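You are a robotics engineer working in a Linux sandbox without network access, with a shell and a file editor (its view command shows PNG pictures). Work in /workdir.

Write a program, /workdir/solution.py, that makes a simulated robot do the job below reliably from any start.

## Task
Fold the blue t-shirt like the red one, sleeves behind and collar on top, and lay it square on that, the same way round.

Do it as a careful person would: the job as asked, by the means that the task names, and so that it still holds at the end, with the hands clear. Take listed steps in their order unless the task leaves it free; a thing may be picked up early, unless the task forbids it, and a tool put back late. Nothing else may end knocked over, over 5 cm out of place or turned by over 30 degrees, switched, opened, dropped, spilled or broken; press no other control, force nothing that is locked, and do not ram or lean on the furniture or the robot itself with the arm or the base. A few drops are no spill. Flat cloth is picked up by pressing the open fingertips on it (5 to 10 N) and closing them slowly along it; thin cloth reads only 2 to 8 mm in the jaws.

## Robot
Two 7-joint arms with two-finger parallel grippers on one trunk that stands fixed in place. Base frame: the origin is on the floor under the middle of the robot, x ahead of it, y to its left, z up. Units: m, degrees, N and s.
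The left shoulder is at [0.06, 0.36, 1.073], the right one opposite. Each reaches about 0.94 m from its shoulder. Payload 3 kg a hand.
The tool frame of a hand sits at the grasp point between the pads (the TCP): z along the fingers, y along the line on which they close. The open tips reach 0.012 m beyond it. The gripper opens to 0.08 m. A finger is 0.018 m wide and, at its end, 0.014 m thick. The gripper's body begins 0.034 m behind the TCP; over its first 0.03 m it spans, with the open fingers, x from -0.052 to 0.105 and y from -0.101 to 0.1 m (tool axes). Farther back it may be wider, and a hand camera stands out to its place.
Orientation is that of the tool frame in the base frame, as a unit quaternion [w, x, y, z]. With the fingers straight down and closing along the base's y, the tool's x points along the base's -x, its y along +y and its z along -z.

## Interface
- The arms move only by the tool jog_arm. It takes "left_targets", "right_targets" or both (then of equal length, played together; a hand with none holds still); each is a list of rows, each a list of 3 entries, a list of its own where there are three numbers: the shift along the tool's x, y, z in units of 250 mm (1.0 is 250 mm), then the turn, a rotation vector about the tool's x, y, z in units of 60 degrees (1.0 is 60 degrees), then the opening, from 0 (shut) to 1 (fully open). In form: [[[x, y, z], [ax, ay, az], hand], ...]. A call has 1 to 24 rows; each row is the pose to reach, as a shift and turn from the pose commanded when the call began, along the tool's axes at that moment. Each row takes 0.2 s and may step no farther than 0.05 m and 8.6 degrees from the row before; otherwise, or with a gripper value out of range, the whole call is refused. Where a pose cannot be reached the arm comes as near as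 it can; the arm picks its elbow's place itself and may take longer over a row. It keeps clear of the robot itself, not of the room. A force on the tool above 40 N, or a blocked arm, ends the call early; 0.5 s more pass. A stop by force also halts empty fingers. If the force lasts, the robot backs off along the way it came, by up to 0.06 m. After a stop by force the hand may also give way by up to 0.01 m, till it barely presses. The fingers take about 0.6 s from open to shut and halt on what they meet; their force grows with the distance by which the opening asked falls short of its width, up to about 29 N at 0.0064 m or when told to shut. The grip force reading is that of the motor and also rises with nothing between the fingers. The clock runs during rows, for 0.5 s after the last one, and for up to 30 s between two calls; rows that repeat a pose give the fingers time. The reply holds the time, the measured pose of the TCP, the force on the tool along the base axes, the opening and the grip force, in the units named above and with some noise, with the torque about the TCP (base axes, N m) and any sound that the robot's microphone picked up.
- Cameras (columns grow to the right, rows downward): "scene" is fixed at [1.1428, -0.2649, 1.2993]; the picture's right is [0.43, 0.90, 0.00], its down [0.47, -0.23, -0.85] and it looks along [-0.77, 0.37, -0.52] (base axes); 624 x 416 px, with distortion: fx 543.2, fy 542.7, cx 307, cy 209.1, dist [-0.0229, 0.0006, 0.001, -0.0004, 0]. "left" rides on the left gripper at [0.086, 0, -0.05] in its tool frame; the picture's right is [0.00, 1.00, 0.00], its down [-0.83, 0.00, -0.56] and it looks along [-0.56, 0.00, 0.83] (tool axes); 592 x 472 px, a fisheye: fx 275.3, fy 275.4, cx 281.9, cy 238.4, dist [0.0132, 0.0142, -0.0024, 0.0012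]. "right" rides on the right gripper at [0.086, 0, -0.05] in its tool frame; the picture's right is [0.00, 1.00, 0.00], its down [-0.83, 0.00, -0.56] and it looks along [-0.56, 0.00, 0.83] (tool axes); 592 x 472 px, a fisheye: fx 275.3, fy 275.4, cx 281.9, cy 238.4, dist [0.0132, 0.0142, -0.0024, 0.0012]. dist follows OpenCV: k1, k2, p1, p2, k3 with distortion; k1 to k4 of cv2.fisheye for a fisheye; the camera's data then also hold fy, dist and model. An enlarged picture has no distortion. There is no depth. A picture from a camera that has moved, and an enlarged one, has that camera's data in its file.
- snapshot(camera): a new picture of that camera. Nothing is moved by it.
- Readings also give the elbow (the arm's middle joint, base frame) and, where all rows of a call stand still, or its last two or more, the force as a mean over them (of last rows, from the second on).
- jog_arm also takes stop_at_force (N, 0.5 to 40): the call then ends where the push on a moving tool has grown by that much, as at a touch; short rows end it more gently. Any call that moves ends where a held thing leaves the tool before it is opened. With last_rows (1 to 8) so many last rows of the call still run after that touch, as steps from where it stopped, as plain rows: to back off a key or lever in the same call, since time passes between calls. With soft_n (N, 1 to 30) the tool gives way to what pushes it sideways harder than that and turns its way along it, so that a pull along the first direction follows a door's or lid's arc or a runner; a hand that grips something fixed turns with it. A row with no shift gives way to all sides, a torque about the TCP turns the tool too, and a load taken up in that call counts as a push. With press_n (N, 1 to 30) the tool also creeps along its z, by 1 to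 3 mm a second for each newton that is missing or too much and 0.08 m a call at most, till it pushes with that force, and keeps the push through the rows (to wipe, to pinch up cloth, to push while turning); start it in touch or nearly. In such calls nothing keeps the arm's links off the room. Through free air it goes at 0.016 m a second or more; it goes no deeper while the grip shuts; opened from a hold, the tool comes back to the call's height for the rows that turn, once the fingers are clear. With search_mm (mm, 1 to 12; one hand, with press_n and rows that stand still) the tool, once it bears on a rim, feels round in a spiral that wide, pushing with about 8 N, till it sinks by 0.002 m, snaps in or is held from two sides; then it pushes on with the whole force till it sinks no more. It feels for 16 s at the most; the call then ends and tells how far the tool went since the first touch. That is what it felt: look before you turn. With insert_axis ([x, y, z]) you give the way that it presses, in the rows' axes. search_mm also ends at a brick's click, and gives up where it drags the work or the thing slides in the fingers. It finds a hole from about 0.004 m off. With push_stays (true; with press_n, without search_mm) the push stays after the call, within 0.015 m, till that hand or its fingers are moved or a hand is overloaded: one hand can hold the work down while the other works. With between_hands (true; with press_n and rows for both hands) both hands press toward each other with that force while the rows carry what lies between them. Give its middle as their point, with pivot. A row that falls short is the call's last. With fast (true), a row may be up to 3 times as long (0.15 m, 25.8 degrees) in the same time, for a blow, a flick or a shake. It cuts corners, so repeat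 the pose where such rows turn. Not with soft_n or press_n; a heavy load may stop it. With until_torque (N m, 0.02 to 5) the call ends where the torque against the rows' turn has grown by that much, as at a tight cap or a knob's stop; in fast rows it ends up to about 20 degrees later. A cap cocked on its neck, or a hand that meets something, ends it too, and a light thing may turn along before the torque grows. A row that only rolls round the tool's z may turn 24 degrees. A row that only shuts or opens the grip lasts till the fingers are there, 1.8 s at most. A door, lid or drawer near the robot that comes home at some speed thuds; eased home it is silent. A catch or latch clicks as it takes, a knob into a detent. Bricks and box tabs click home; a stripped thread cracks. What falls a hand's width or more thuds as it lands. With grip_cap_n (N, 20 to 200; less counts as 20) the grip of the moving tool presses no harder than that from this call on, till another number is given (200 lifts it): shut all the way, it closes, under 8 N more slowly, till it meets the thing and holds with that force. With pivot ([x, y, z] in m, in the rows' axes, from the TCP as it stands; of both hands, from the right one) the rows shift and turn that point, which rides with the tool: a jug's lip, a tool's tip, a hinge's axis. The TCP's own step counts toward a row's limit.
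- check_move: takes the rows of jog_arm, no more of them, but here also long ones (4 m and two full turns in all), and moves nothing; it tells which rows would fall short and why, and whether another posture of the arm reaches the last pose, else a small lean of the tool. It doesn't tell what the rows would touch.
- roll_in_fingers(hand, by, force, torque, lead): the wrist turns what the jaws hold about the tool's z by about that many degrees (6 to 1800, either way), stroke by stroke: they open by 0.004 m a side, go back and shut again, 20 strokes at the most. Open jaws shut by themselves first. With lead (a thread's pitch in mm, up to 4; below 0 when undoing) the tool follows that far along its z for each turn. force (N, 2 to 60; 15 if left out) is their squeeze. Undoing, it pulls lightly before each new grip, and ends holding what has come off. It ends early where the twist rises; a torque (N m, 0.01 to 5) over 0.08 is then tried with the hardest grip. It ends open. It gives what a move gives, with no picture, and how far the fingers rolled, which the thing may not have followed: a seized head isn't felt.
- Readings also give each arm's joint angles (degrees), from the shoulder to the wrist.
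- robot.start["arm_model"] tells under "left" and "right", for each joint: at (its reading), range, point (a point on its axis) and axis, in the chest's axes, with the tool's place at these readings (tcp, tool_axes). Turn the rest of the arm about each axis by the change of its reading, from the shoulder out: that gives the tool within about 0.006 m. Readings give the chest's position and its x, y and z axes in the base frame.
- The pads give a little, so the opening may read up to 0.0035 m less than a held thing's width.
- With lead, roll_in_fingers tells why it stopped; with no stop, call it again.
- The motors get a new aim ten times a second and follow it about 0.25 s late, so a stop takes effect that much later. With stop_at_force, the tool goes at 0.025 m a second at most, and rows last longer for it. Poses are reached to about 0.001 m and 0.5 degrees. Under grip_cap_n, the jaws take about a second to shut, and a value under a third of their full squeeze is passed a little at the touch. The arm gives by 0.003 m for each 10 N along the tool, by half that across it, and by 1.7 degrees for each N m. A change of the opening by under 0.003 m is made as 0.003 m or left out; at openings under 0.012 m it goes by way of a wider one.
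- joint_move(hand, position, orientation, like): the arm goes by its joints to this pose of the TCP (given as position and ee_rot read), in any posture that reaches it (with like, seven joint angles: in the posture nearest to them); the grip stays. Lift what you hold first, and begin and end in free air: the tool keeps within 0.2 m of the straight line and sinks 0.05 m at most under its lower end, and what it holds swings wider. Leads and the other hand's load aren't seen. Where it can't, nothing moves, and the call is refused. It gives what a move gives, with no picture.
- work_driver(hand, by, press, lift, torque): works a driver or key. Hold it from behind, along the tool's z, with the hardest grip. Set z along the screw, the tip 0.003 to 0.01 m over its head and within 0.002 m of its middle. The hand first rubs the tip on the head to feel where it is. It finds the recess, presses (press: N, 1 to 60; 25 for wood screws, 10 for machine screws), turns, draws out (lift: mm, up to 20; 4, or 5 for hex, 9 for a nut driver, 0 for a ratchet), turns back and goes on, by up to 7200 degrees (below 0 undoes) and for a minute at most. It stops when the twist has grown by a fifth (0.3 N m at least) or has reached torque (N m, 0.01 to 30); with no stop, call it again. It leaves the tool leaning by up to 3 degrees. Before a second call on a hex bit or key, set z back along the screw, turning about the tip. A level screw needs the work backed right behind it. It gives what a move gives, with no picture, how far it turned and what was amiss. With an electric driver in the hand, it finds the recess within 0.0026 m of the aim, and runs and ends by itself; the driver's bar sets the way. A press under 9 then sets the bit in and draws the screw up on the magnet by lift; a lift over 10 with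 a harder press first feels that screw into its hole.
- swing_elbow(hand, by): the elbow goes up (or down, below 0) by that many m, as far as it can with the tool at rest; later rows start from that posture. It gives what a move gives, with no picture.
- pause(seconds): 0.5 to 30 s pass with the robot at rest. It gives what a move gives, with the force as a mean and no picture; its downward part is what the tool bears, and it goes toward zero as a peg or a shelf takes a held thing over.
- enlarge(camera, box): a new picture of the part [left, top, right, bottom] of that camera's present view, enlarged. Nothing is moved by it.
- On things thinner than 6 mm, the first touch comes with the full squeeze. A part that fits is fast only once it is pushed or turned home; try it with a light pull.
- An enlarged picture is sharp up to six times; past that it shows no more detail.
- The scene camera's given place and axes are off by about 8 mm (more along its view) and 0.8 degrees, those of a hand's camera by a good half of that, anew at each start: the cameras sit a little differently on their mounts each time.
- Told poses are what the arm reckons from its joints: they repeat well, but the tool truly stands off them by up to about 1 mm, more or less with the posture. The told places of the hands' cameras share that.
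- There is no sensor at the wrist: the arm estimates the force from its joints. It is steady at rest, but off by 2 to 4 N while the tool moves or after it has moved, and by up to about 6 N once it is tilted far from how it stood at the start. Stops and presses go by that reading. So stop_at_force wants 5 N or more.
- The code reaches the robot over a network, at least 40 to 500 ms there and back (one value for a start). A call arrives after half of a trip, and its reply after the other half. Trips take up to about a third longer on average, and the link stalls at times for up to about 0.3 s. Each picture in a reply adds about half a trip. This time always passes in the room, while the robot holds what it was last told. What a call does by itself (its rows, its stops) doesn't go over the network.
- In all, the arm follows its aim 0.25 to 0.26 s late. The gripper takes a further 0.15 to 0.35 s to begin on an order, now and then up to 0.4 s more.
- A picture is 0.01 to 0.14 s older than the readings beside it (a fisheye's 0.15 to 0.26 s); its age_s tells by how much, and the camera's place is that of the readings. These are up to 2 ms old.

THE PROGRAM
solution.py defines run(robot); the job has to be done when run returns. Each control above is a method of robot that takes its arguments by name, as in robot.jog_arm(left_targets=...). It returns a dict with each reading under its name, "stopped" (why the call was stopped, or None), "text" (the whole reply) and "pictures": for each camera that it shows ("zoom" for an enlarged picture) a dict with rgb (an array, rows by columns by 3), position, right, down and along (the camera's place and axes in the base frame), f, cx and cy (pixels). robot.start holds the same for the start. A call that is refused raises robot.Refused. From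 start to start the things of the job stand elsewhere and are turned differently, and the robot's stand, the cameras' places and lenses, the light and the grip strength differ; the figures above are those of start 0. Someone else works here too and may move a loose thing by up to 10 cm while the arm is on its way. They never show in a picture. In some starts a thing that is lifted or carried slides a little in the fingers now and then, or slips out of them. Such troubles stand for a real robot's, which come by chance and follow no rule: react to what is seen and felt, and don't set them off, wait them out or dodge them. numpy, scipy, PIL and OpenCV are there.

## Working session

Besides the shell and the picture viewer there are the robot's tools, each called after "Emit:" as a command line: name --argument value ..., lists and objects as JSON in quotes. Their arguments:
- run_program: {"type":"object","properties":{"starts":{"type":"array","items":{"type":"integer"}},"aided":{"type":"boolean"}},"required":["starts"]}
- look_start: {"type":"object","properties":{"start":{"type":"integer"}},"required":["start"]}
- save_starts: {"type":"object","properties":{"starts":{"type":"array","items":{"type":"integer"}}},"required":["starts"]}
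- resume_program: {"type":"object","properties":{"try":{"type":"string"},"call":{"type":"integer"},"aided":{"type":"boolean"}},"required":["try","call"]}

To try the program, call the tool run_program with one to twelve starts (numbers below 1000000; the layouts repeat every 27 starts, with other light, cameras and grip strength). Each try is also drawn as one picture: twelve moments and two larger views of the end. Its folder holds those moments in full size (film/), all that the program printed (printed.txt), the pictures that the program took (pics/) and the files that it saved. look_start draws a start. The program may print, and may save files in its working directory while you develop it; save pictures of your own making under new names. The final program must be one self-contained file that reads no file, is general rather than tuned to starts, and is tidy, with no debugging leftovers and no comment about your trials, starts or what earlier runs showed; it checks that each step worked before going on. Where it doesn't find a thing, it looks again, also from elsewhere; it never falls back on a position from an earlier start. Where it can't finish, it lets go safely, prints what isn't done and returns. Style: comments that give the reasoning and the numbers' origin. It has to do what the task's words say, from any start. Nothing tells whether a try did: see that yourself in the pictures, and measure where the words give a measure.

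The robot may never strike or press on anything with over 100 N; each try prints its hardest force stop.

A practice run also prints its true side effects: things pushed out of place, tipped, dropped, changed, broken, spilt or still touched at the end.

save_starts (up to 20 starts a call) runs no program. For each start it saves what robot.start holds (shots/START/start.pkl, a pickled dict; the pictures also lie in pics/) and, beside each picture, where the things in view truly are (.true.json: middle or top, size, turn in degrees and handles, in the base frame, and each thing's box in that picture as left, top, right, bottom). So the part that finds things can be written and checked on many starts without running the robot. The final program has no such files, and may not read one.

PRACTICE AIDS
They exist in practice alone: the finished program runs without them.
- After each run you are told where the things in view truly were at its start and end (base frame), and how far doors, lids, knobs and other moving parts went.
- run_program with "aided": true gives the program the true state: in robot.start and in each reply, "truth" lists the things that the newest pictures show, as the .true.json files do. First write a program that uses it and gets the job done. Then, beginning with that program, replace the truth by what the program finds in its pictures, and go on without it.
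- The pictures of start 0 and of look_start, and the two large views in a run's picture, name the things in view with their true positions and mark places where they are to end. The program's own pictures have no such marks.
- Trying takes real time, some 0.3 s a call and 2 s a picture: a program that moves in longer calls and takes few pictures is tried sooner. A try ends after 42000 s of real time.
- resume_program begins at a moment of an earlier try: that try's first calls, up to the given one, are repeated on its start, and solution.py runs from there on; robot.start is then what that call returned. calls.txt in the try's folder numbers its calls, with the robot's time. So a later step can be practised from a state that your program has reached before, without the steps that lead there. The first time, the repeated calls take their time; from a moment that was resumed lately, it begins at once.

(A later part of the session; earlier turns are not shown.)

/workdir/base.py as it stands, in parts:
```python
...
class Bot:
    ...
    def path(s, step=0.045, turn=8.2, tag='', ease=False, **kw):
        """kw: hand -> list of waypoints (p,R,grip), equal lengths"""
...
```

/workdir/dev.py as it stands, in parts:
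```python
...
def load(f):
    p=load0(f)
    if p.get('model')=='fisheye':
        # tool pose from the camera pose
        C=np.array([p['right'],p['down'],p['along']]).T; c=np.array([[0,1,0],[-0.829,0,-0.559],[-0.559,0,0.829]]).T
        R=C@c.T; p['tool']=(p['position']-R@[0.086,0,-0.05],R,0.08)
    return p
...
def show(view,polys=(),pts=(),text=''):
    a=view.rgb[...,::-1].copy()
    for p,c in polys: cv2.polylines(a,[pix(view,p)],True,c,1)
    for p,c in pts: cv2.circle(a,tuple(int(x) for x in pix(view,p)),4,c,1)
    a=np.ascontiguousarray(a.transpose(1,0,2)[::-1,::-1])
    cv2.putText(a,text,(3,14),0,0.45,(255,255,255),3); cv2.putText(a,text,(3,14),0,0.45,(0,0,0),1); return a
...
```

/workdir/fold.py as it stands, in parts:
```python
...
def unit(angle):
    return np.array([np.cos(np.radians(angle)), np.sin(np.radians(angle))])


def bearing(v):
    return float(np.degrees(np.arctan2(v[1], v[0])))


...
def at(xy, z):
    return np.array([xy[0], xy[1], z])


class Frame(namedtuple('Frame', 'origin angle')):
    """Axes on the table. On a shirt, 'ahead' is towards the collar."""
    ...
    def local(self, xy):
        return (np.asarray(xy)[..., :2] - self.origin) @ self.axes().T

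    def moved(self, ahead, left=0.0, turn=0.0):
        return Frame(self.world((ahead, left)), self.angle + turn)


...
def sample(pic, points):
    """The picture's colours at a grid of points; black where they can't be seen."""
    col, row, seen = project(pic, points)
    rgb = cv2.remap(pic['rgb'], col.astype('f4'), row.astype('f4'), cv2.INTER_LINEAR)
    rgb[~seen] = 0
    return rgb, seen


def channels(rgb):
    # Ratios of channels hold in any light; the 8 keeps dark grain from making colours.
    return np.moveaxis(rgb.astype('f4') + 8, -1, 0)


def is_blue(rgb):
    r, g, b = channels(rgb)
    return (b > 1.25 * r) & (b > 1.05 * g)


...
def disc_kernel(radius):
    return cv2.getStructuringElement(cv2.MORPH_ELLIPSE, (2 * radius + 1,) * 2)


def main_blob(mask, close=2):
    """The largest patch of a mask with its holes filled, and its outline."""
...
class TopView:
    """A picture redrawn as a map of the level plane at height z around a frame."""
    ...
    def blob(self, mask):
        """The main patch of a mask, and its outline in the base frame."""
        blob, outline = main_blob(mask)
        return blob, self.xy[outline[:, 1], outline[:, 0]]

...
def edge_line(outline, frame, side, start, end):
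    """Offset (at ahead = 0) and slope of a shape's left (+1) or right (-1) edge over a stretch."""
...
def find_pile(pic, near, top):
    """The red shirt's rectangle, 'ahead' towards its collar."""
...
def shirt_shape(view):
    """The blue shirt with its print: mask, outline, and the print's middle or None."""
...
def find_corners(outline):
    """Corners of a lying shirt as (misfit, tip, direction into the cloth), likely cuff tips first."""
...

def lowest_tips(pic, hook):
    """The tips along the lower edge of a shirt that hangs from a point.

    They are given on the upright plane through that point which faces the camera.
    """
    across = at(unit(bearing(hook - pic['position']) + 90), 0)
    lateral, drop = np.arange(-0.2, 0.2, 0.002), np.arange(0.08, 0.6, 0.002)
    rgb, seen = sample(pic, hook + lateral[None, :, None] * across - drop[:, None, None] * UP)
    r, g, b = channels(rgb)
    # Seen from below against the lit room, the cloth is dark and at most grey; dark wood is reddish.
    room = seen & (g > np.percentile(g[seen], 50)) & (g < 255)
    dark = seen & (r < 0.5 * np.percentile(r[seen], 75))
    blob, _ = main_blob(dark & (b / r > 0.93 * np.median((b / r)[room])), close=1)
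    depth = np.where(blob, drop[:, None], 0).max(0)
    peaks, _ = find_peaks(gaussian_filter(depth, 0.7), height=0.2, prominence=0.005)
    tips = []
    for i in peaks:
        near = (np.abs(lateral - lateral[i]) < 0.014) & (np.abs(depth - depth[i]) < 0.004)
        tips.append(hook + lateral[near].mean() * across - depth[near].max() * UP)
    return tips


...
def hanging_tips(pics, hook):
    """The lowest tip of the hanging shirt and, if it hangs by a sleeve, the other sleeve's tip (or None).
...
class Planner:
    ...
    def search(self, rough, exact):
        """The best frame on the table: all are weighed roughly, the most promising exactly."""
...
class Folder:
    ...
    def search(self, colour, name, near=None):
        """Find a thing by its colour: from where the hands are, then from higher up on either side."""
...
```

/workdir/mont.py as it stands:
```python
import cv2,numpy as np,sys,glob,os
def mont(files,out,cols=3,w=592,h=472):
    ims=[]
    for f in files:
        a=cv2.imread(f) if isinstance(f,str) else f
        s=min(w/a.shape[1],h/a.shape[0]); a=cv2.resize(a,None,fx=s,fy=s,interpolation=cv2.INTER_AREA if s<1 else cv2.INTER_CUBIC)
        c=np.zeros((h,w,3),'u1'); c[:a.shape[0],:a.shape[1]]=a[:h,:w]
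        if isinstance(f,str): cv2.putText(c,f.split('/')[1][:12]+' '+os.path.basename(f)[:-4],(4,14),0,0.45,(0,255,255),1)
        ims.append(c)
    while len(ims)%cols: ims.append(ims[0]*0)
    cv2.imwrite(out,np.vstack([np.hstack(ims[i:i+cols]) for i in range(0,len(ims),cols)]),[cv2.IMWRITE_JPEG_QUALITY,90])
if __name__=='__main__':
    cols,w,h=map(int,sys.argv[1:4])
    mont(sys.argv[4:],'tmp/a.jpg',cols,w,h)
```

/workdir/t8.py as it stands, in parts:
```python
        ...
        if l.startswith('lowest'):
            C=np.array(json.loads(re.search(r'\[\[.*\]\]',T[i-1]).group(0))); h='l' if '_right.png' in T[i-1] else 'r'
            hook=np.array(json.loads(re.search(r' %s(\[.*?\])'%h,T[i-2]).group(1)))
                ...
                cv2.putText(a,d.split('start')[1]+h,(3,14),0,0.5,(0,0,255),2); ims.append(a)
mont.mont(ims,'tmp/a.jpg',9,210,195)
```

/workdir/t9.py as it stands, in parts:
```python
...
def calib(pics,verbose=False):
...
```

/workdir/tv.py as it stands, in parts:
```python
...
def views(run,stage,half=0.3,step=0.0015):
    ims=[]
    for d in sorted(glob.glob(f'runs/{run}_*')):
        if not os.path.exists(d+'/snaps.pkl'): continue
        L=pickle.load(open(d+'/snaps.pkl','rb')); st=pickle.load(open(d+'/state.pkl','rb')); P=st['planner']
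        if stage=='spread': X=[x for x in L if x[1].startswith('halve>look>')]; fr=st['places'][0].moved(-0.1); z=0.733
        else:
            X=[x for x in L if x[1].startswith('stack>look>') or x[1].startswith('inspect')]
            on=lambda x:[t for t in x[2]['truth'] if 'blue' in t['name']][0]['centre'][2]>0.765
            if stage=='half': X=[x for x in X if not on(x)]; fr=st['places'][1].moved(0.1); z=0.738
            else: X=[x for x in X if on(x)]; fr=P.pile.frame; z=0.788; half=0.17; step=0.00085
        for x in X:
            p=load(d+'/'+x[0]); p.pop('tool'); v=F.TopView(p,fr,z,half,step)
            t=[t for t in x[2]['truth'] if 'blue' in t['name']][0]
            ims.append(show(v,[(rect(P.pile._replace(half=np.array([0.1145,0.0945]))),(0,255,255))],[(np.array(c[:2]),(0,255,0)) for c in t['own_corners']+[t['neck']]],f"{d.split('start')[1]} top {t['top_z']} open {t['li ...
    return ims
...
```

```bash
cd /workdir && cat > t10.py <<'EOF'
from t9 import *
def apply(p,x):
    A=np.array([p['right'],p['down'],p['along']]); q=dict(p); q['position']=p['position']+x[:3]@A
    q['right'],q['down'],q['along']=R.from_rotvec(x[3:]).as_matrix().T@A; return q
rows=[];cal={}
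for d in sys.argv[1:]:
    L=pickle.load(open(d+'/snaps.pkl','rb')); st=pickle.load(open(d+'/state.pkl','rb'))
    C={}
    for h in ('left','right'):
        X=[x for x in L if h in x[0] and not x[0].startswith(('pics/005','pics/006'))][:12]
        C[h]=calib([load(d+'/'+x[0]) for x in X])[0]
    cal[d]=C
    a=[x for x in L if 'find_shirt' in x[1]][0]; b=[x for x in L if 'take_cuff>take' in x[1]][0]; c=[x for x in L if x[1].startswith('survey>look')][0]
    S1=np.array([t for t in a[2]['truth'] if 'blue' in t['name']][0]['own_corners'][3])
    red=np.array([t for t in c[2]['truth'] if 'red' in t['name']][0]['centre'])
    row=[]
    for use in (0,1):
        P=lambda x:apply(load(d+'/'+x[0]),C['left' if 'left' in x[0] else 'right']*use)
        v=F.TopView(P(a),F.Frame(S1[:2],0),0.733,0.3); _,tip,inw=min(F.find_corners(F.shirt_shape(v)[1]),key=lambda c:np.linalg.norm(c[1]-S1[:2]))
        row+=list(F.Frame(tip,inw).local(S1))
        v=F.TopView(P(b),F.Frame(S1[:2],0),0.733,0.08); _,tip,inw2=min(F.find_corners(v.blob(F.is_blue(v.rgb))[1]),key=lambda c:np.linalg.norm(c[1]-S1[:2]))
        row+=list(F.Frame(tip,inw).local(S1))
        pile=F.find_pile(P(c),red,0.767); row+=list(pile.frame.local(red))+list(2*pile.half-[0.229,0.189])
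    print(d[-2:],(np.array(row[:8])*1000).round(1),'|',(np.array(row[8:])*1000).round(1)); rows.append(row)
np.set_printoptions(linewidth=200,suppress=True)
print((np.mean(rows,0)*1000).round(1)); print((np.std(rows,0)*1000).round(1))
pickle.dump(cal,open('tmp/cal.pkl','wb'))
EOF
python3 t10.py runs/018_*
```

```text
55 [ 4.3  8.2  3.7  6.9  0.9 -1.  -6.8 -9.8] | [ 4.5  5.   3.   8.7  5.3 -1.2 -0.7 -4.9]
56 [ 7.3  5.3  3.5  8.8  2.5  0.6 -1.3 -6.4] | [ 6.4  8.7  3.8  7.1  0.2 -0.8 -0.3 -5.5]
57 [ 1.1  7.2  2.5  4.4 -3.4 -3.9 -5.7 -9. ] | [ 5.1  7.7  1.   8.2  0.6  0.1 -2.1 -6.1]
58 [ 6.4 18.1  0.1 14.9  9.1  3.3 -0.8 -5.2] | [ 3.8  8.4  0.1  6.7  0.6  2.   0.2 -4.7]
60 [  8.    9.7  -1.7   6.9  -2.2   3.7  -8.3 -10.3] | [ 7.3  9.8  2.2  6.  -0.8 -2.  -0.1 -4.8]
62 [ 1.4  7.1  0.6  5.1 -2.7  0.2 -4.5 -8.7] | [ 5.4  7.5  1.4  7.1  0.9  0.4 -0.  -4.7]
63 [ 7.1 19.3  4.3 10.3  4.2 -4.4  2.5 -2.6] | [ 6.2  8.1  3.3  6.9  1.8 -2.  -0.6 -4.5]
64 [ 8.5 11.6 -4.1  1.2 -9.3 -0.  -1.6 -6.8] | [ 4.8  9.1  2.9  6.6 -1.3 -3.1 -2.6 -6.7]
66 [13.3  2.6 -6.9 -5.9  0.4  1.2 -6.3 -9.8] | [12.9  3.8 -5.8 -2.6  1.1 -1.3 -2.  -6.7]
68 [10.3 10.6  3.9  7.5  2.6 -3.5  4.5 -0.8] | [ 7.2  8.8  6.2  8.6  4.2 -2.  -1.8 -5.5]
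74 [-4.2  8.9  1.7 15.7  5.1  8.4 -0.8 -5.4] | [ 3.   5.3 -1.7  9.1 -0.1  2.1  1.4 -4. ]
79 [-0.6 11.7  7.6 13.  10.7  3.5 -1.2 -5.1] | [ 4.5  8.9  5.4  7.2  2.5  0.2 -5.4 -8.7]
[ 5.2 10.   1.3  7.4  1.5  0.7 -2.5 -6.7  5.9  7.6  1.8  6.6  1.2 -0.6 -1.2 -5.6]
[4.8 4.6 3.8 5.8 5.3 3.6 3.7 2.9 2.4 1.8 3.1 2.9 1.9 1.6 1.7 1.2]
```

```bash
cd /workdir && cat > t11.py <<'EOF'
from dev import *
import sys
ims=[]
for d in sys.argv[1:]:
    if not os.path.exists(d+'/snaps.pkl') or not os.path.exists(d+'/state.pkl'): continue
    L=pickle.load(open(d+'/snaps.pkl','rb')); st=pickle.load(open(d+'/state.pkl','rb'))
    X=[x for x in L if x[1].startswith('halve>look>')]
    for x in X:
        fr=st['places'][0]
        p=load(d+'/'+x[0]); p.pop('tool'); v=F.TopView(p,fr.moved(-0.1),0.733,0.3)
        _,o,disc=F.shirt_shape(v); r=fr.local(o)
        top=[r[np.abs(r[:,1]-s*0.137)<0.003,0].max() for s in (1,-1)]
        arm=[]
        for s in (1,-1):
            try: off,sl=F.edge_line(o,fr,s,-0.15,-0.09)
            except Exception: arm.append(np.nan); continue
            out=s*(r[:,1]-off-sl*r[:,0])
            arm.append(r[(out>0.02)&(r[:,0]>-0.15),0].min())
        dl=fr.local(disc) if disc is not None else np.array([np.nan]*2)
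        t=[t for t in x[2]['truth'] if 'blue' in t['name']][0]
        print(d[5:],'disc',dl.round(3),'top-disc',(top-dl[0]).round(3),'arm-disc',(arm-dl[0]).round(3),'arm',np.round(arm,3),'neck',fr.local(np.array(t['neck'])).round(3))
        ims.append(show(v,[],[(np.array(c[:2]),(0,255,0)) for c in t['own_corners']+[t['neck']]],d[5:]))
mont.mont(ims,'tmp/a.jpg',5,330,330)
EOF
python3 t11.py runs/017_* runs/018_*
```

```text
017_start28 disc [-0.052 -0.009] top-disc [0.07  0.065] arm-disc [-0.008 -0.003] arm [-0.06  -0.055] neck [-0.085  0.006]Traceback (most recent call last):
  File "/workdir/t11.py", line 18, in <module>
    arm.append(r[(out>0.02)&(r[:,0]>-0.15),0].min())
               ~~~~~~~~~~~~~~~~~~~~~~~~~~~~~~~~~~^^
    return umr_minimum(a, axis, None, out, keepdims, initial, where)
ValueError: zero-size array to reduction operation minimum which has no identity
```

View /workdir/tmp/a.jpg

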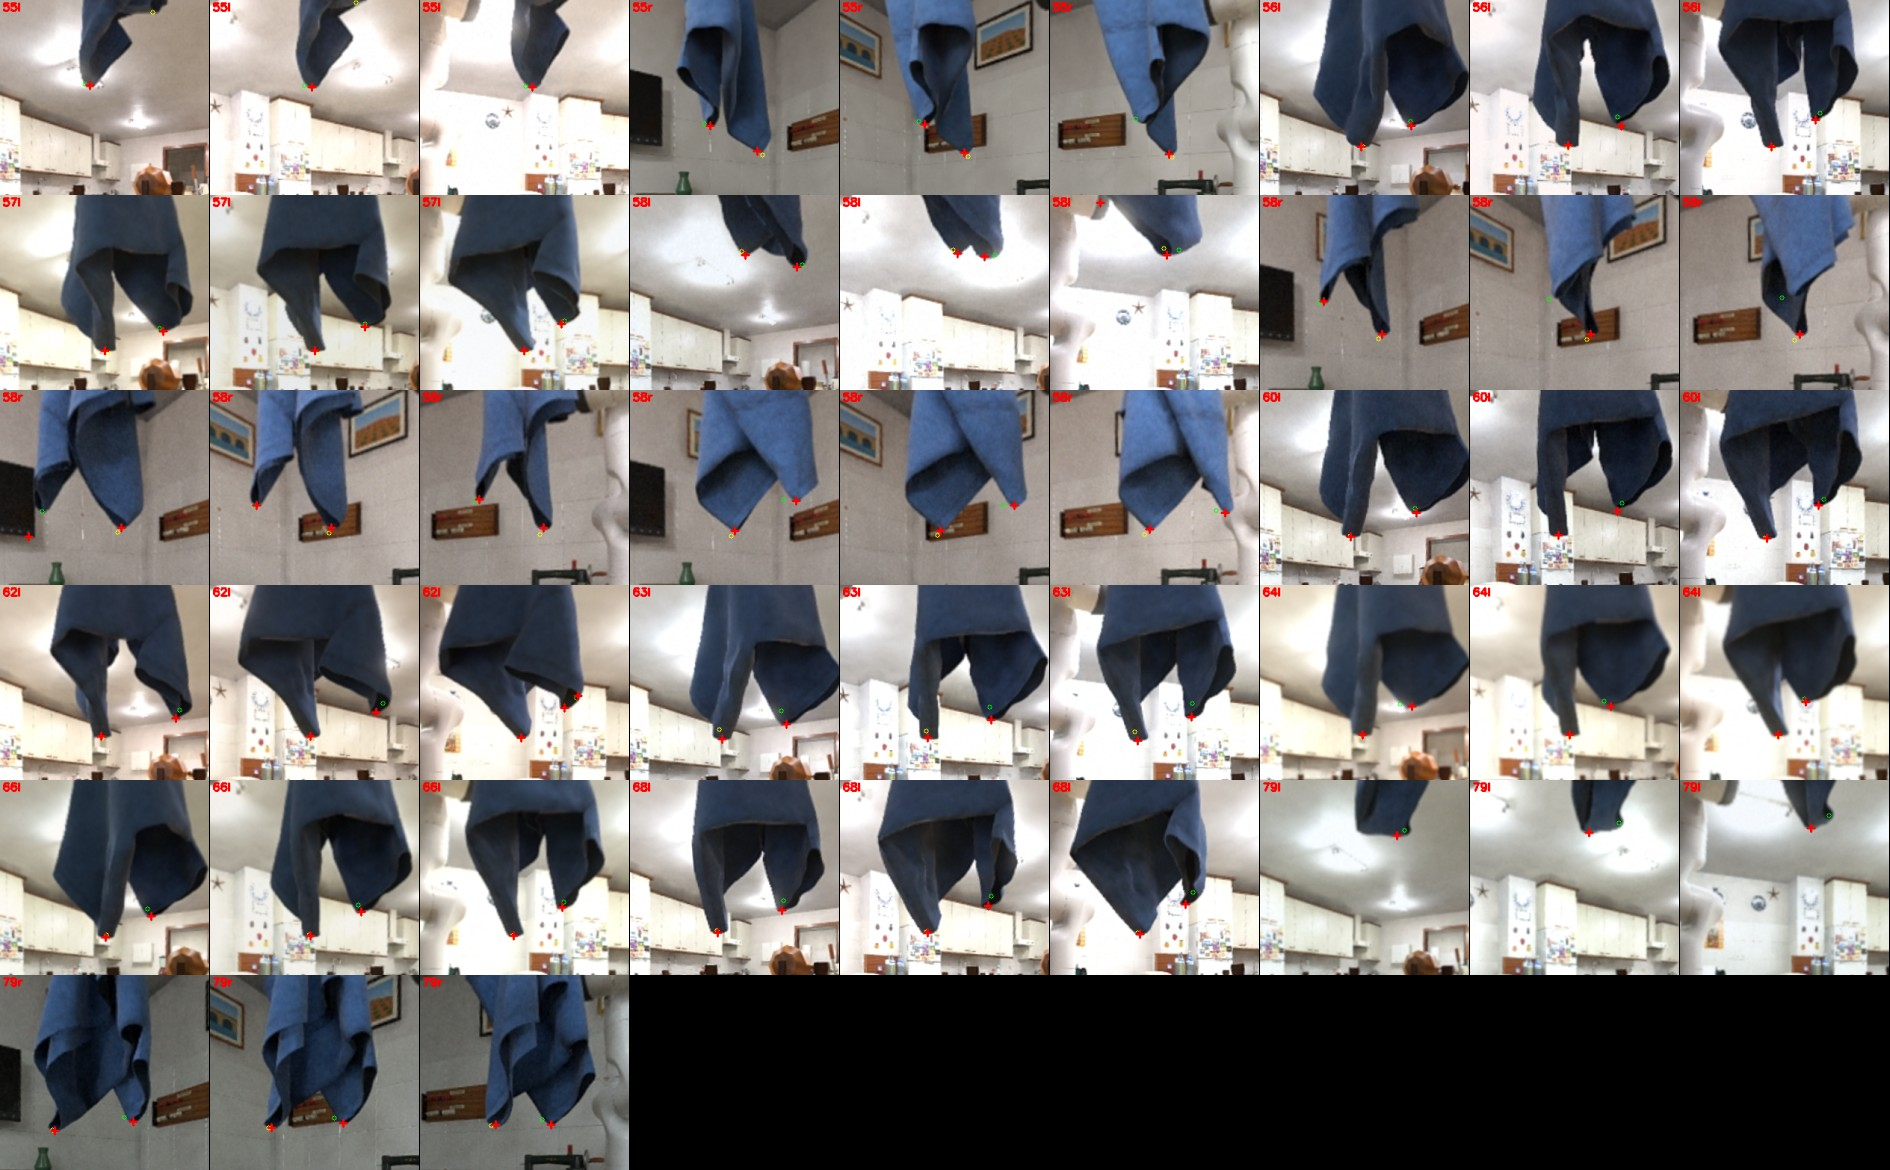

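```bash
cd /workdir && sed -i 's/arm.append(r\[(out>0.02)&(r\[:,0\]>-0.15),0\].min())/arm.append(r[(out>0.02)\&(r[:,0]>-0.15),0].min(initial=9))/' t11.py && python3 t11.py runs/017_* runs/018_*
cat > t12.py <<'EOF'
from dev import *
import sys,re
for d in sys.argv[1:]:
    T=open(d+'/log.txt').read().split('\n')
    for i,l in enumerate(T):
        if l.startswith('lowest'):
            h='l' if '_right.png' in T[i-1] else 'r'
            hook=np.array(json.loads(re.search(r' %s(\[.*?\])'%h,T[i-2]).group(1)))
            o=[]
            for x in (T[i-5],T[i-3],T[i-1]):
                p=load(d+'/'+x.split()[1])
                across=F.at(F.unit(F.bearing(hook-p['position'])+90),0)
                lateral, drop = np.arange(-0.2, 0.2, 0.002), np.arange(0.08, 0.6, 0.002)
                rgb, seen = F.sample(p, hook + lateral[None, :, None] * across - drop[:, None, None] * F.UP)
                r,g,b=F.channels(rgb); room = seen & (g > np.percentile(g[seen], 50)) & (g < 255)
                m=np.median((b/r)[room]); dark = seen & (r < 0.5 * np.percentile(r[seen], 75))
                blob,_=F.main_blob(dark&(b/r>0.93*m),close=1); core=cv2.erode(blob.astype('u1'),F.disc_kernel(2))>0
                o.append(np.percentile((b/r)[core]/m,[2,10,50]).round(2))
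            print(d[-2:],h,*o)
EOF
python3 t12.py runs/018_*
```

```text
017_start28 disc [-0.052 -0.009] top-disc [0.07  0.065] arm-disc [-0.008 -0.003] arm [-0.06  -0.055] neck [-0.085  0.006]
017_start29 disc [nan nan] top-disc [nan nan] arm-disc [nan nan] arm [ 9.   -0.09] neck [-0.185  0.09 ]
017_start45 disc [nan nan] top-disc [nan nan] arm-disc [nan nan] arm [9. 9.] neck [-0.2   0.14]
018_start55 disc [-0.024  0.016] top-disc [0.075 0.051] arm-disc [9.024e+00 4.000e-03] arm [ 9.   -0.02] neck [ 0.062 -0.008]
018_start56 disc [-0.06  -0.011] top-disc [0.071 0.068] arm-disc [-0.007 -0.003] arm [-0.067 -0.063] neck [-0.099  0.   ]
018_start57 disc [-0.041 -0.011] top-disc [0.059 0.063] arm-disc [-0.013 -0.009] arm [-0.054 -0.05 ] neck [-0.08  -0.007]
018_start58 disc [-0.068 -0.   ] top-disc [0.074 0.081] arm-disc [-0.004 -0.009] arm [-0.072 -0.077] neck [-0.074 -0.003]
018_start60 disc [-0.057 -0.012] top-disc [0.071 0.065] arm-disc [-0.002 -0.003] arm [-0.059 -0.06 ] neck [-0.096  0.003]
018_start62 disc [-0.043 -0.011] top-disc [0.06  0.071] arm-disc [-0.011 -0.   ] arm [-0.054 -0.043] neck [-0.076 -0.009]
018_start63 disc [-0.065 -0.012] top-disc [0.066 0.063] arm-disc [-0.004 -0.007] arm [-0.069 -0.072] neck [-0.097  0.004]
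018_start64 disc [-0.042 -0.011] top-disc [0.059 0.045] arm-disc [-0.013 -0.02 ] arm [-0.055 -0.062] neck [-0.104  0.008]
018_start66 disc [-0.062 -0.011] top-disc [0.073 0.068] arm-disc [-0.008 -0.002] arm [-0.07  -0.064] neck [-0.093  0.001]
018_start68 disc [-0.064 -0.013] top-disc [0.069 0.066] arm-disc [-0.004 -0.003] arm [-0.068 -0.067] neck [-0.089 -0.002]
018_start79 disc [nan nan] top-disc [nan nan] arm-disc [nan nan] arm [-0.035 -0.038] neck [-0.082 -0.   ]
55 l [1.08 1.18 1.53] [1.13 1.31 1.58] [1.1  1.22 1.52]
55 r [1.22 1.42 1.87] [1.02 1.26 1.64] [1.07 1.3  1.77]
56 l [1.15 1.39 1.65] [1.13 1.29 1.63] [1.14 1.29 1.69]
57 l [1.11 1.29 1.58] [1.02 1.19 1.63] [1.01 1.19 1.64]
58 l [1.18 1.31 1.54] [1.18 1.41 1.61] [1.18 1.38 1.6 ]
58 r [1.19 1.41 1.68] [1.13 1.34 1.78] [1.1  1.33 1.94]
58 r [0.91 0.96 1.71] [1.41 1.54 1.84] [1.16 1.34 1.74]
58 r [1.47 1.71 2.05] [1.52 1.73 2.  ] [1.35 1.58 1.89]
60 l [1.21 1.43 1.61] [1.13 1.33 1.65] [1.09 1.26 1.66]
62 l [1.21 1.42 1.69] [1.16 1.36 1.65] [1.16 1.43 1.71]
63 l [1.17 1.42 1.59] [1.12 1.33 1.66] [1.15 1.3  1.66]
64 l [1.21 1.38 1.6 ] [1.09 1.27 1.64] [1.03 1.18 1.63]
66 l [1.24 1.45 1.67] [1.09 1.31 1.6 ] [1.11 1.27 1.69]
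68 l [1.09 1.24 1.56] [1.   1.17 1.62] [1.01 1.18 1.67]
79 l [1.13 1.23 1.46] [1.17 1.3  1.62] [1.1  1.19 1.54]
79 r [1.29 1.65 1.98] [1.29 1.57 2.06] [1.49 1.67 2.01]
```

View /workdir/tmp/a.jpg

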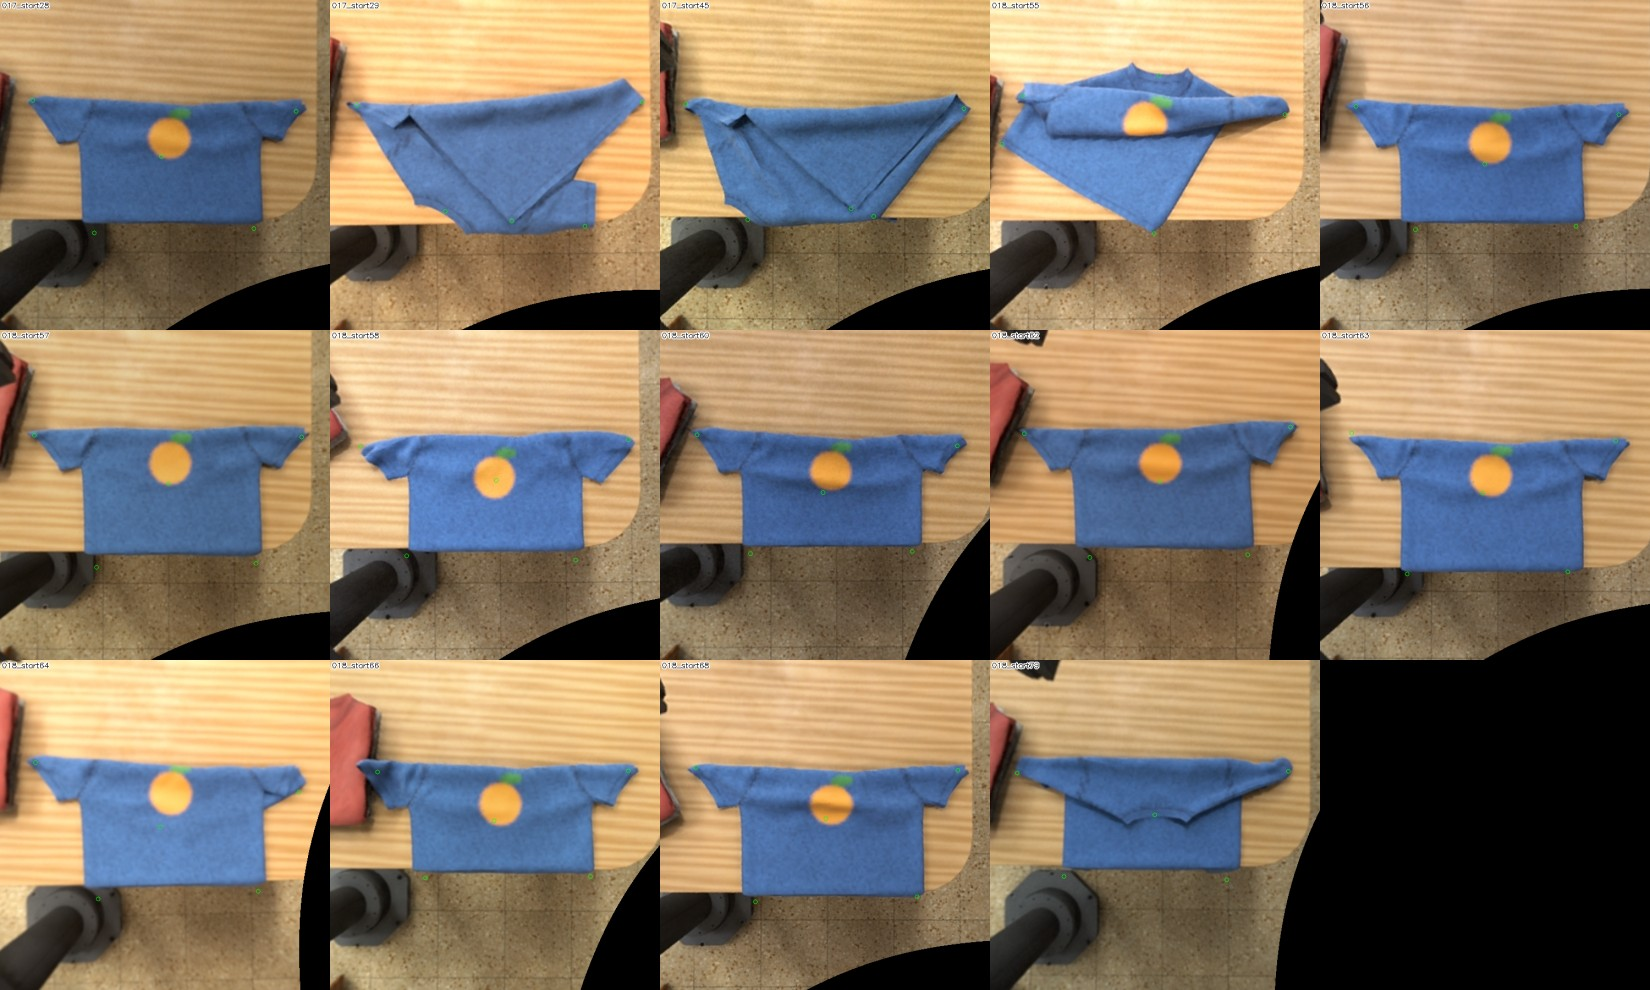

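```bash
cd /workdir && cat > t12.py <<'EOF'
from dev import *
import sys,re,inspect
src=inspect.getsource(F.lowest_tips)
fs={}
for thr in ('0.93','1.02','1.08'):
    ns=dict(F.__dict__); exec(src.replace('0.93',thr),ns); fs[thr]=ns['lowest_tips']
cal=pickle.load(open('tmp/cal.pkl','rb'))
from scipy.spatial.transform import Rotation as R
def apply(p,x):
    A=np.array([p['right'],p['down'],p['along']]); q=dict(p); q['position']=p['position']+x[:3]@A
    q['right'],q['down'],q['along']=R.from_rotvec(x[3:]).as_matrix().T@A; return q
np.set_printoptions(linewidth=200,suppress=True)
for d in sys.argv[1:]:
    T=open(d+'/log.txt').read().split('\n')
    for i,l in enumerate(T):
        if l.startswith('lowest'):
            h='l' if '_right.png' in T[i-1] else 'r'
            C=np.array(json.loads(re.search(r'\[\[.*\]\]',T[i-1]).group(0)))
            hook=np.array(json.loads(re.search(r' %s(\[.*?\])'%h,T[i-2]).group(1)))
            S,H=(C[2],C[1]) if h=='l' else (C[3],C[0])
            pics=[apply(load(d+'/'+x.split()[1]),cal[d]['right' if h=='l' else 'left']) for x in (T[i-5],T[i-3],T[i-1])]
            o=[]
            for thr,f in fs.items():
                F.lowest_tips=f
                lo,sl=F.hanging_tips(pics,hook)
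                o+=[((lo-C[np.linalg.norm(C-lo,axis=1).argmin()])*1000).round(),((sl-S)*1000).round() if sl is not None else None,'|']
            print(d[-2:],h,*o,((S-H)*1000).round())
EOF
python3 t12.py runs/018_*
```

```text
55 l [ 7.  4. -2.] None | [ 7.  4. -2.] None | [ 7.  4. -2.] None | [-73.  89. -59.]
55 r [1. 3. 3.] [-10.  -0.  -5.] | [1. 3. 3.] [-9. -3. -4.] | [1. 3. 3.] [-9. -6. -4.] | [71. 40. 37.]
56 l [-1.  2.  1.] [  1. -14. -11.] | [-1.  3.  1.] [ -1. -13. -10.] | [-2.  3.  2.] [-3. -8. -9.] | [62. -2. 35.]
57 l [-1. -2.  2.] [  1. -12.  -9.] | [ 1. 12.  4.] [-21. -40. -22.] | [-1. 21.  8.] [  1. -13.  -7.] | [ 60. -33.  29.]
58 l [ -9. -11.  -4.] None | [ -9. -11.  -4.] None | [-10. -10.  -4.] None | [ 49. -82. -51.]
58 r [3. 4. 6.] None | [3. 4. 6.] None | [2. 4. 6.] None | [53. 81. 26.]
58 r [-40. 111. -52.] [ -29. -115.   25.] | [ 4. -1.  7.] [ 5.  9. -2.] | [ 4. -1.  7.] [ 5.  8. -2.] | [94. 24. 26.]
58 r [2. 1. 6.] [-6. -1. -2.] | [2. 1. 7.] [-6. -1. -2.] | [2. 1. 7.] [-6. -1. -2.] | [-74.  61.  26.]
60 l [1. 2. 3.] [ -4. -12.  -9.] | [0. 4. 3.] [ -4. -13.  -8.] | [0. 2. 4.] [ -4. -10.  -7.] | [ 83. -12.  37.]
62 l [ 1.  0. -0.] [ -7. -11. -14.] | [1. 7. 3.] [ -8. -17. -12.] | [ 2. 10.  5.] [ -9. -20. -12.] | [ 86. -50.  30.]
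63 l [ 0. -2.  0.] [-2. -9. -8.] | [-2.  3.  1.] [-2. -9. -7.] | [-5.  6.  2.] [-2. -4. -6.] | [ 81. -10.  26.]
64 l [-0. -2.  2.] [  7. -15.  -8.] | [ 0. 14.  6.] [  6. -15.  -8.] | [-1. 18. 11.] [-11. -40. -22.] | [ 45. -24.  38.]
66 l [1. 4. 2.] [  3. -13.  -9.] | [1. 4. 2.] [  1. -12.  -7.] | [0. 5. 3.] [ -0. -12.  -7.] | [61. 18. 40.]
68 l [3. 3. 4.] [ -4. -13. -10.] | [3. 3. 4.] [ 2.  6. -2.] | [3. 9. 5.] [ 1. 18.  3.] | [ 84. -22.  38.]
79 l [-24. -21. -11.] None | [-24. -21. -11.] None | [-23. -20. -10.] None | [   4.  100. -109.]
79 r [2. 1. 3.] [-4.  4. -2.] | [2. 1. 3.] [-4.  4. -2.] | [2. 1. 3.] [-3.  4. -2.] | [-85. -40.  21.]
```

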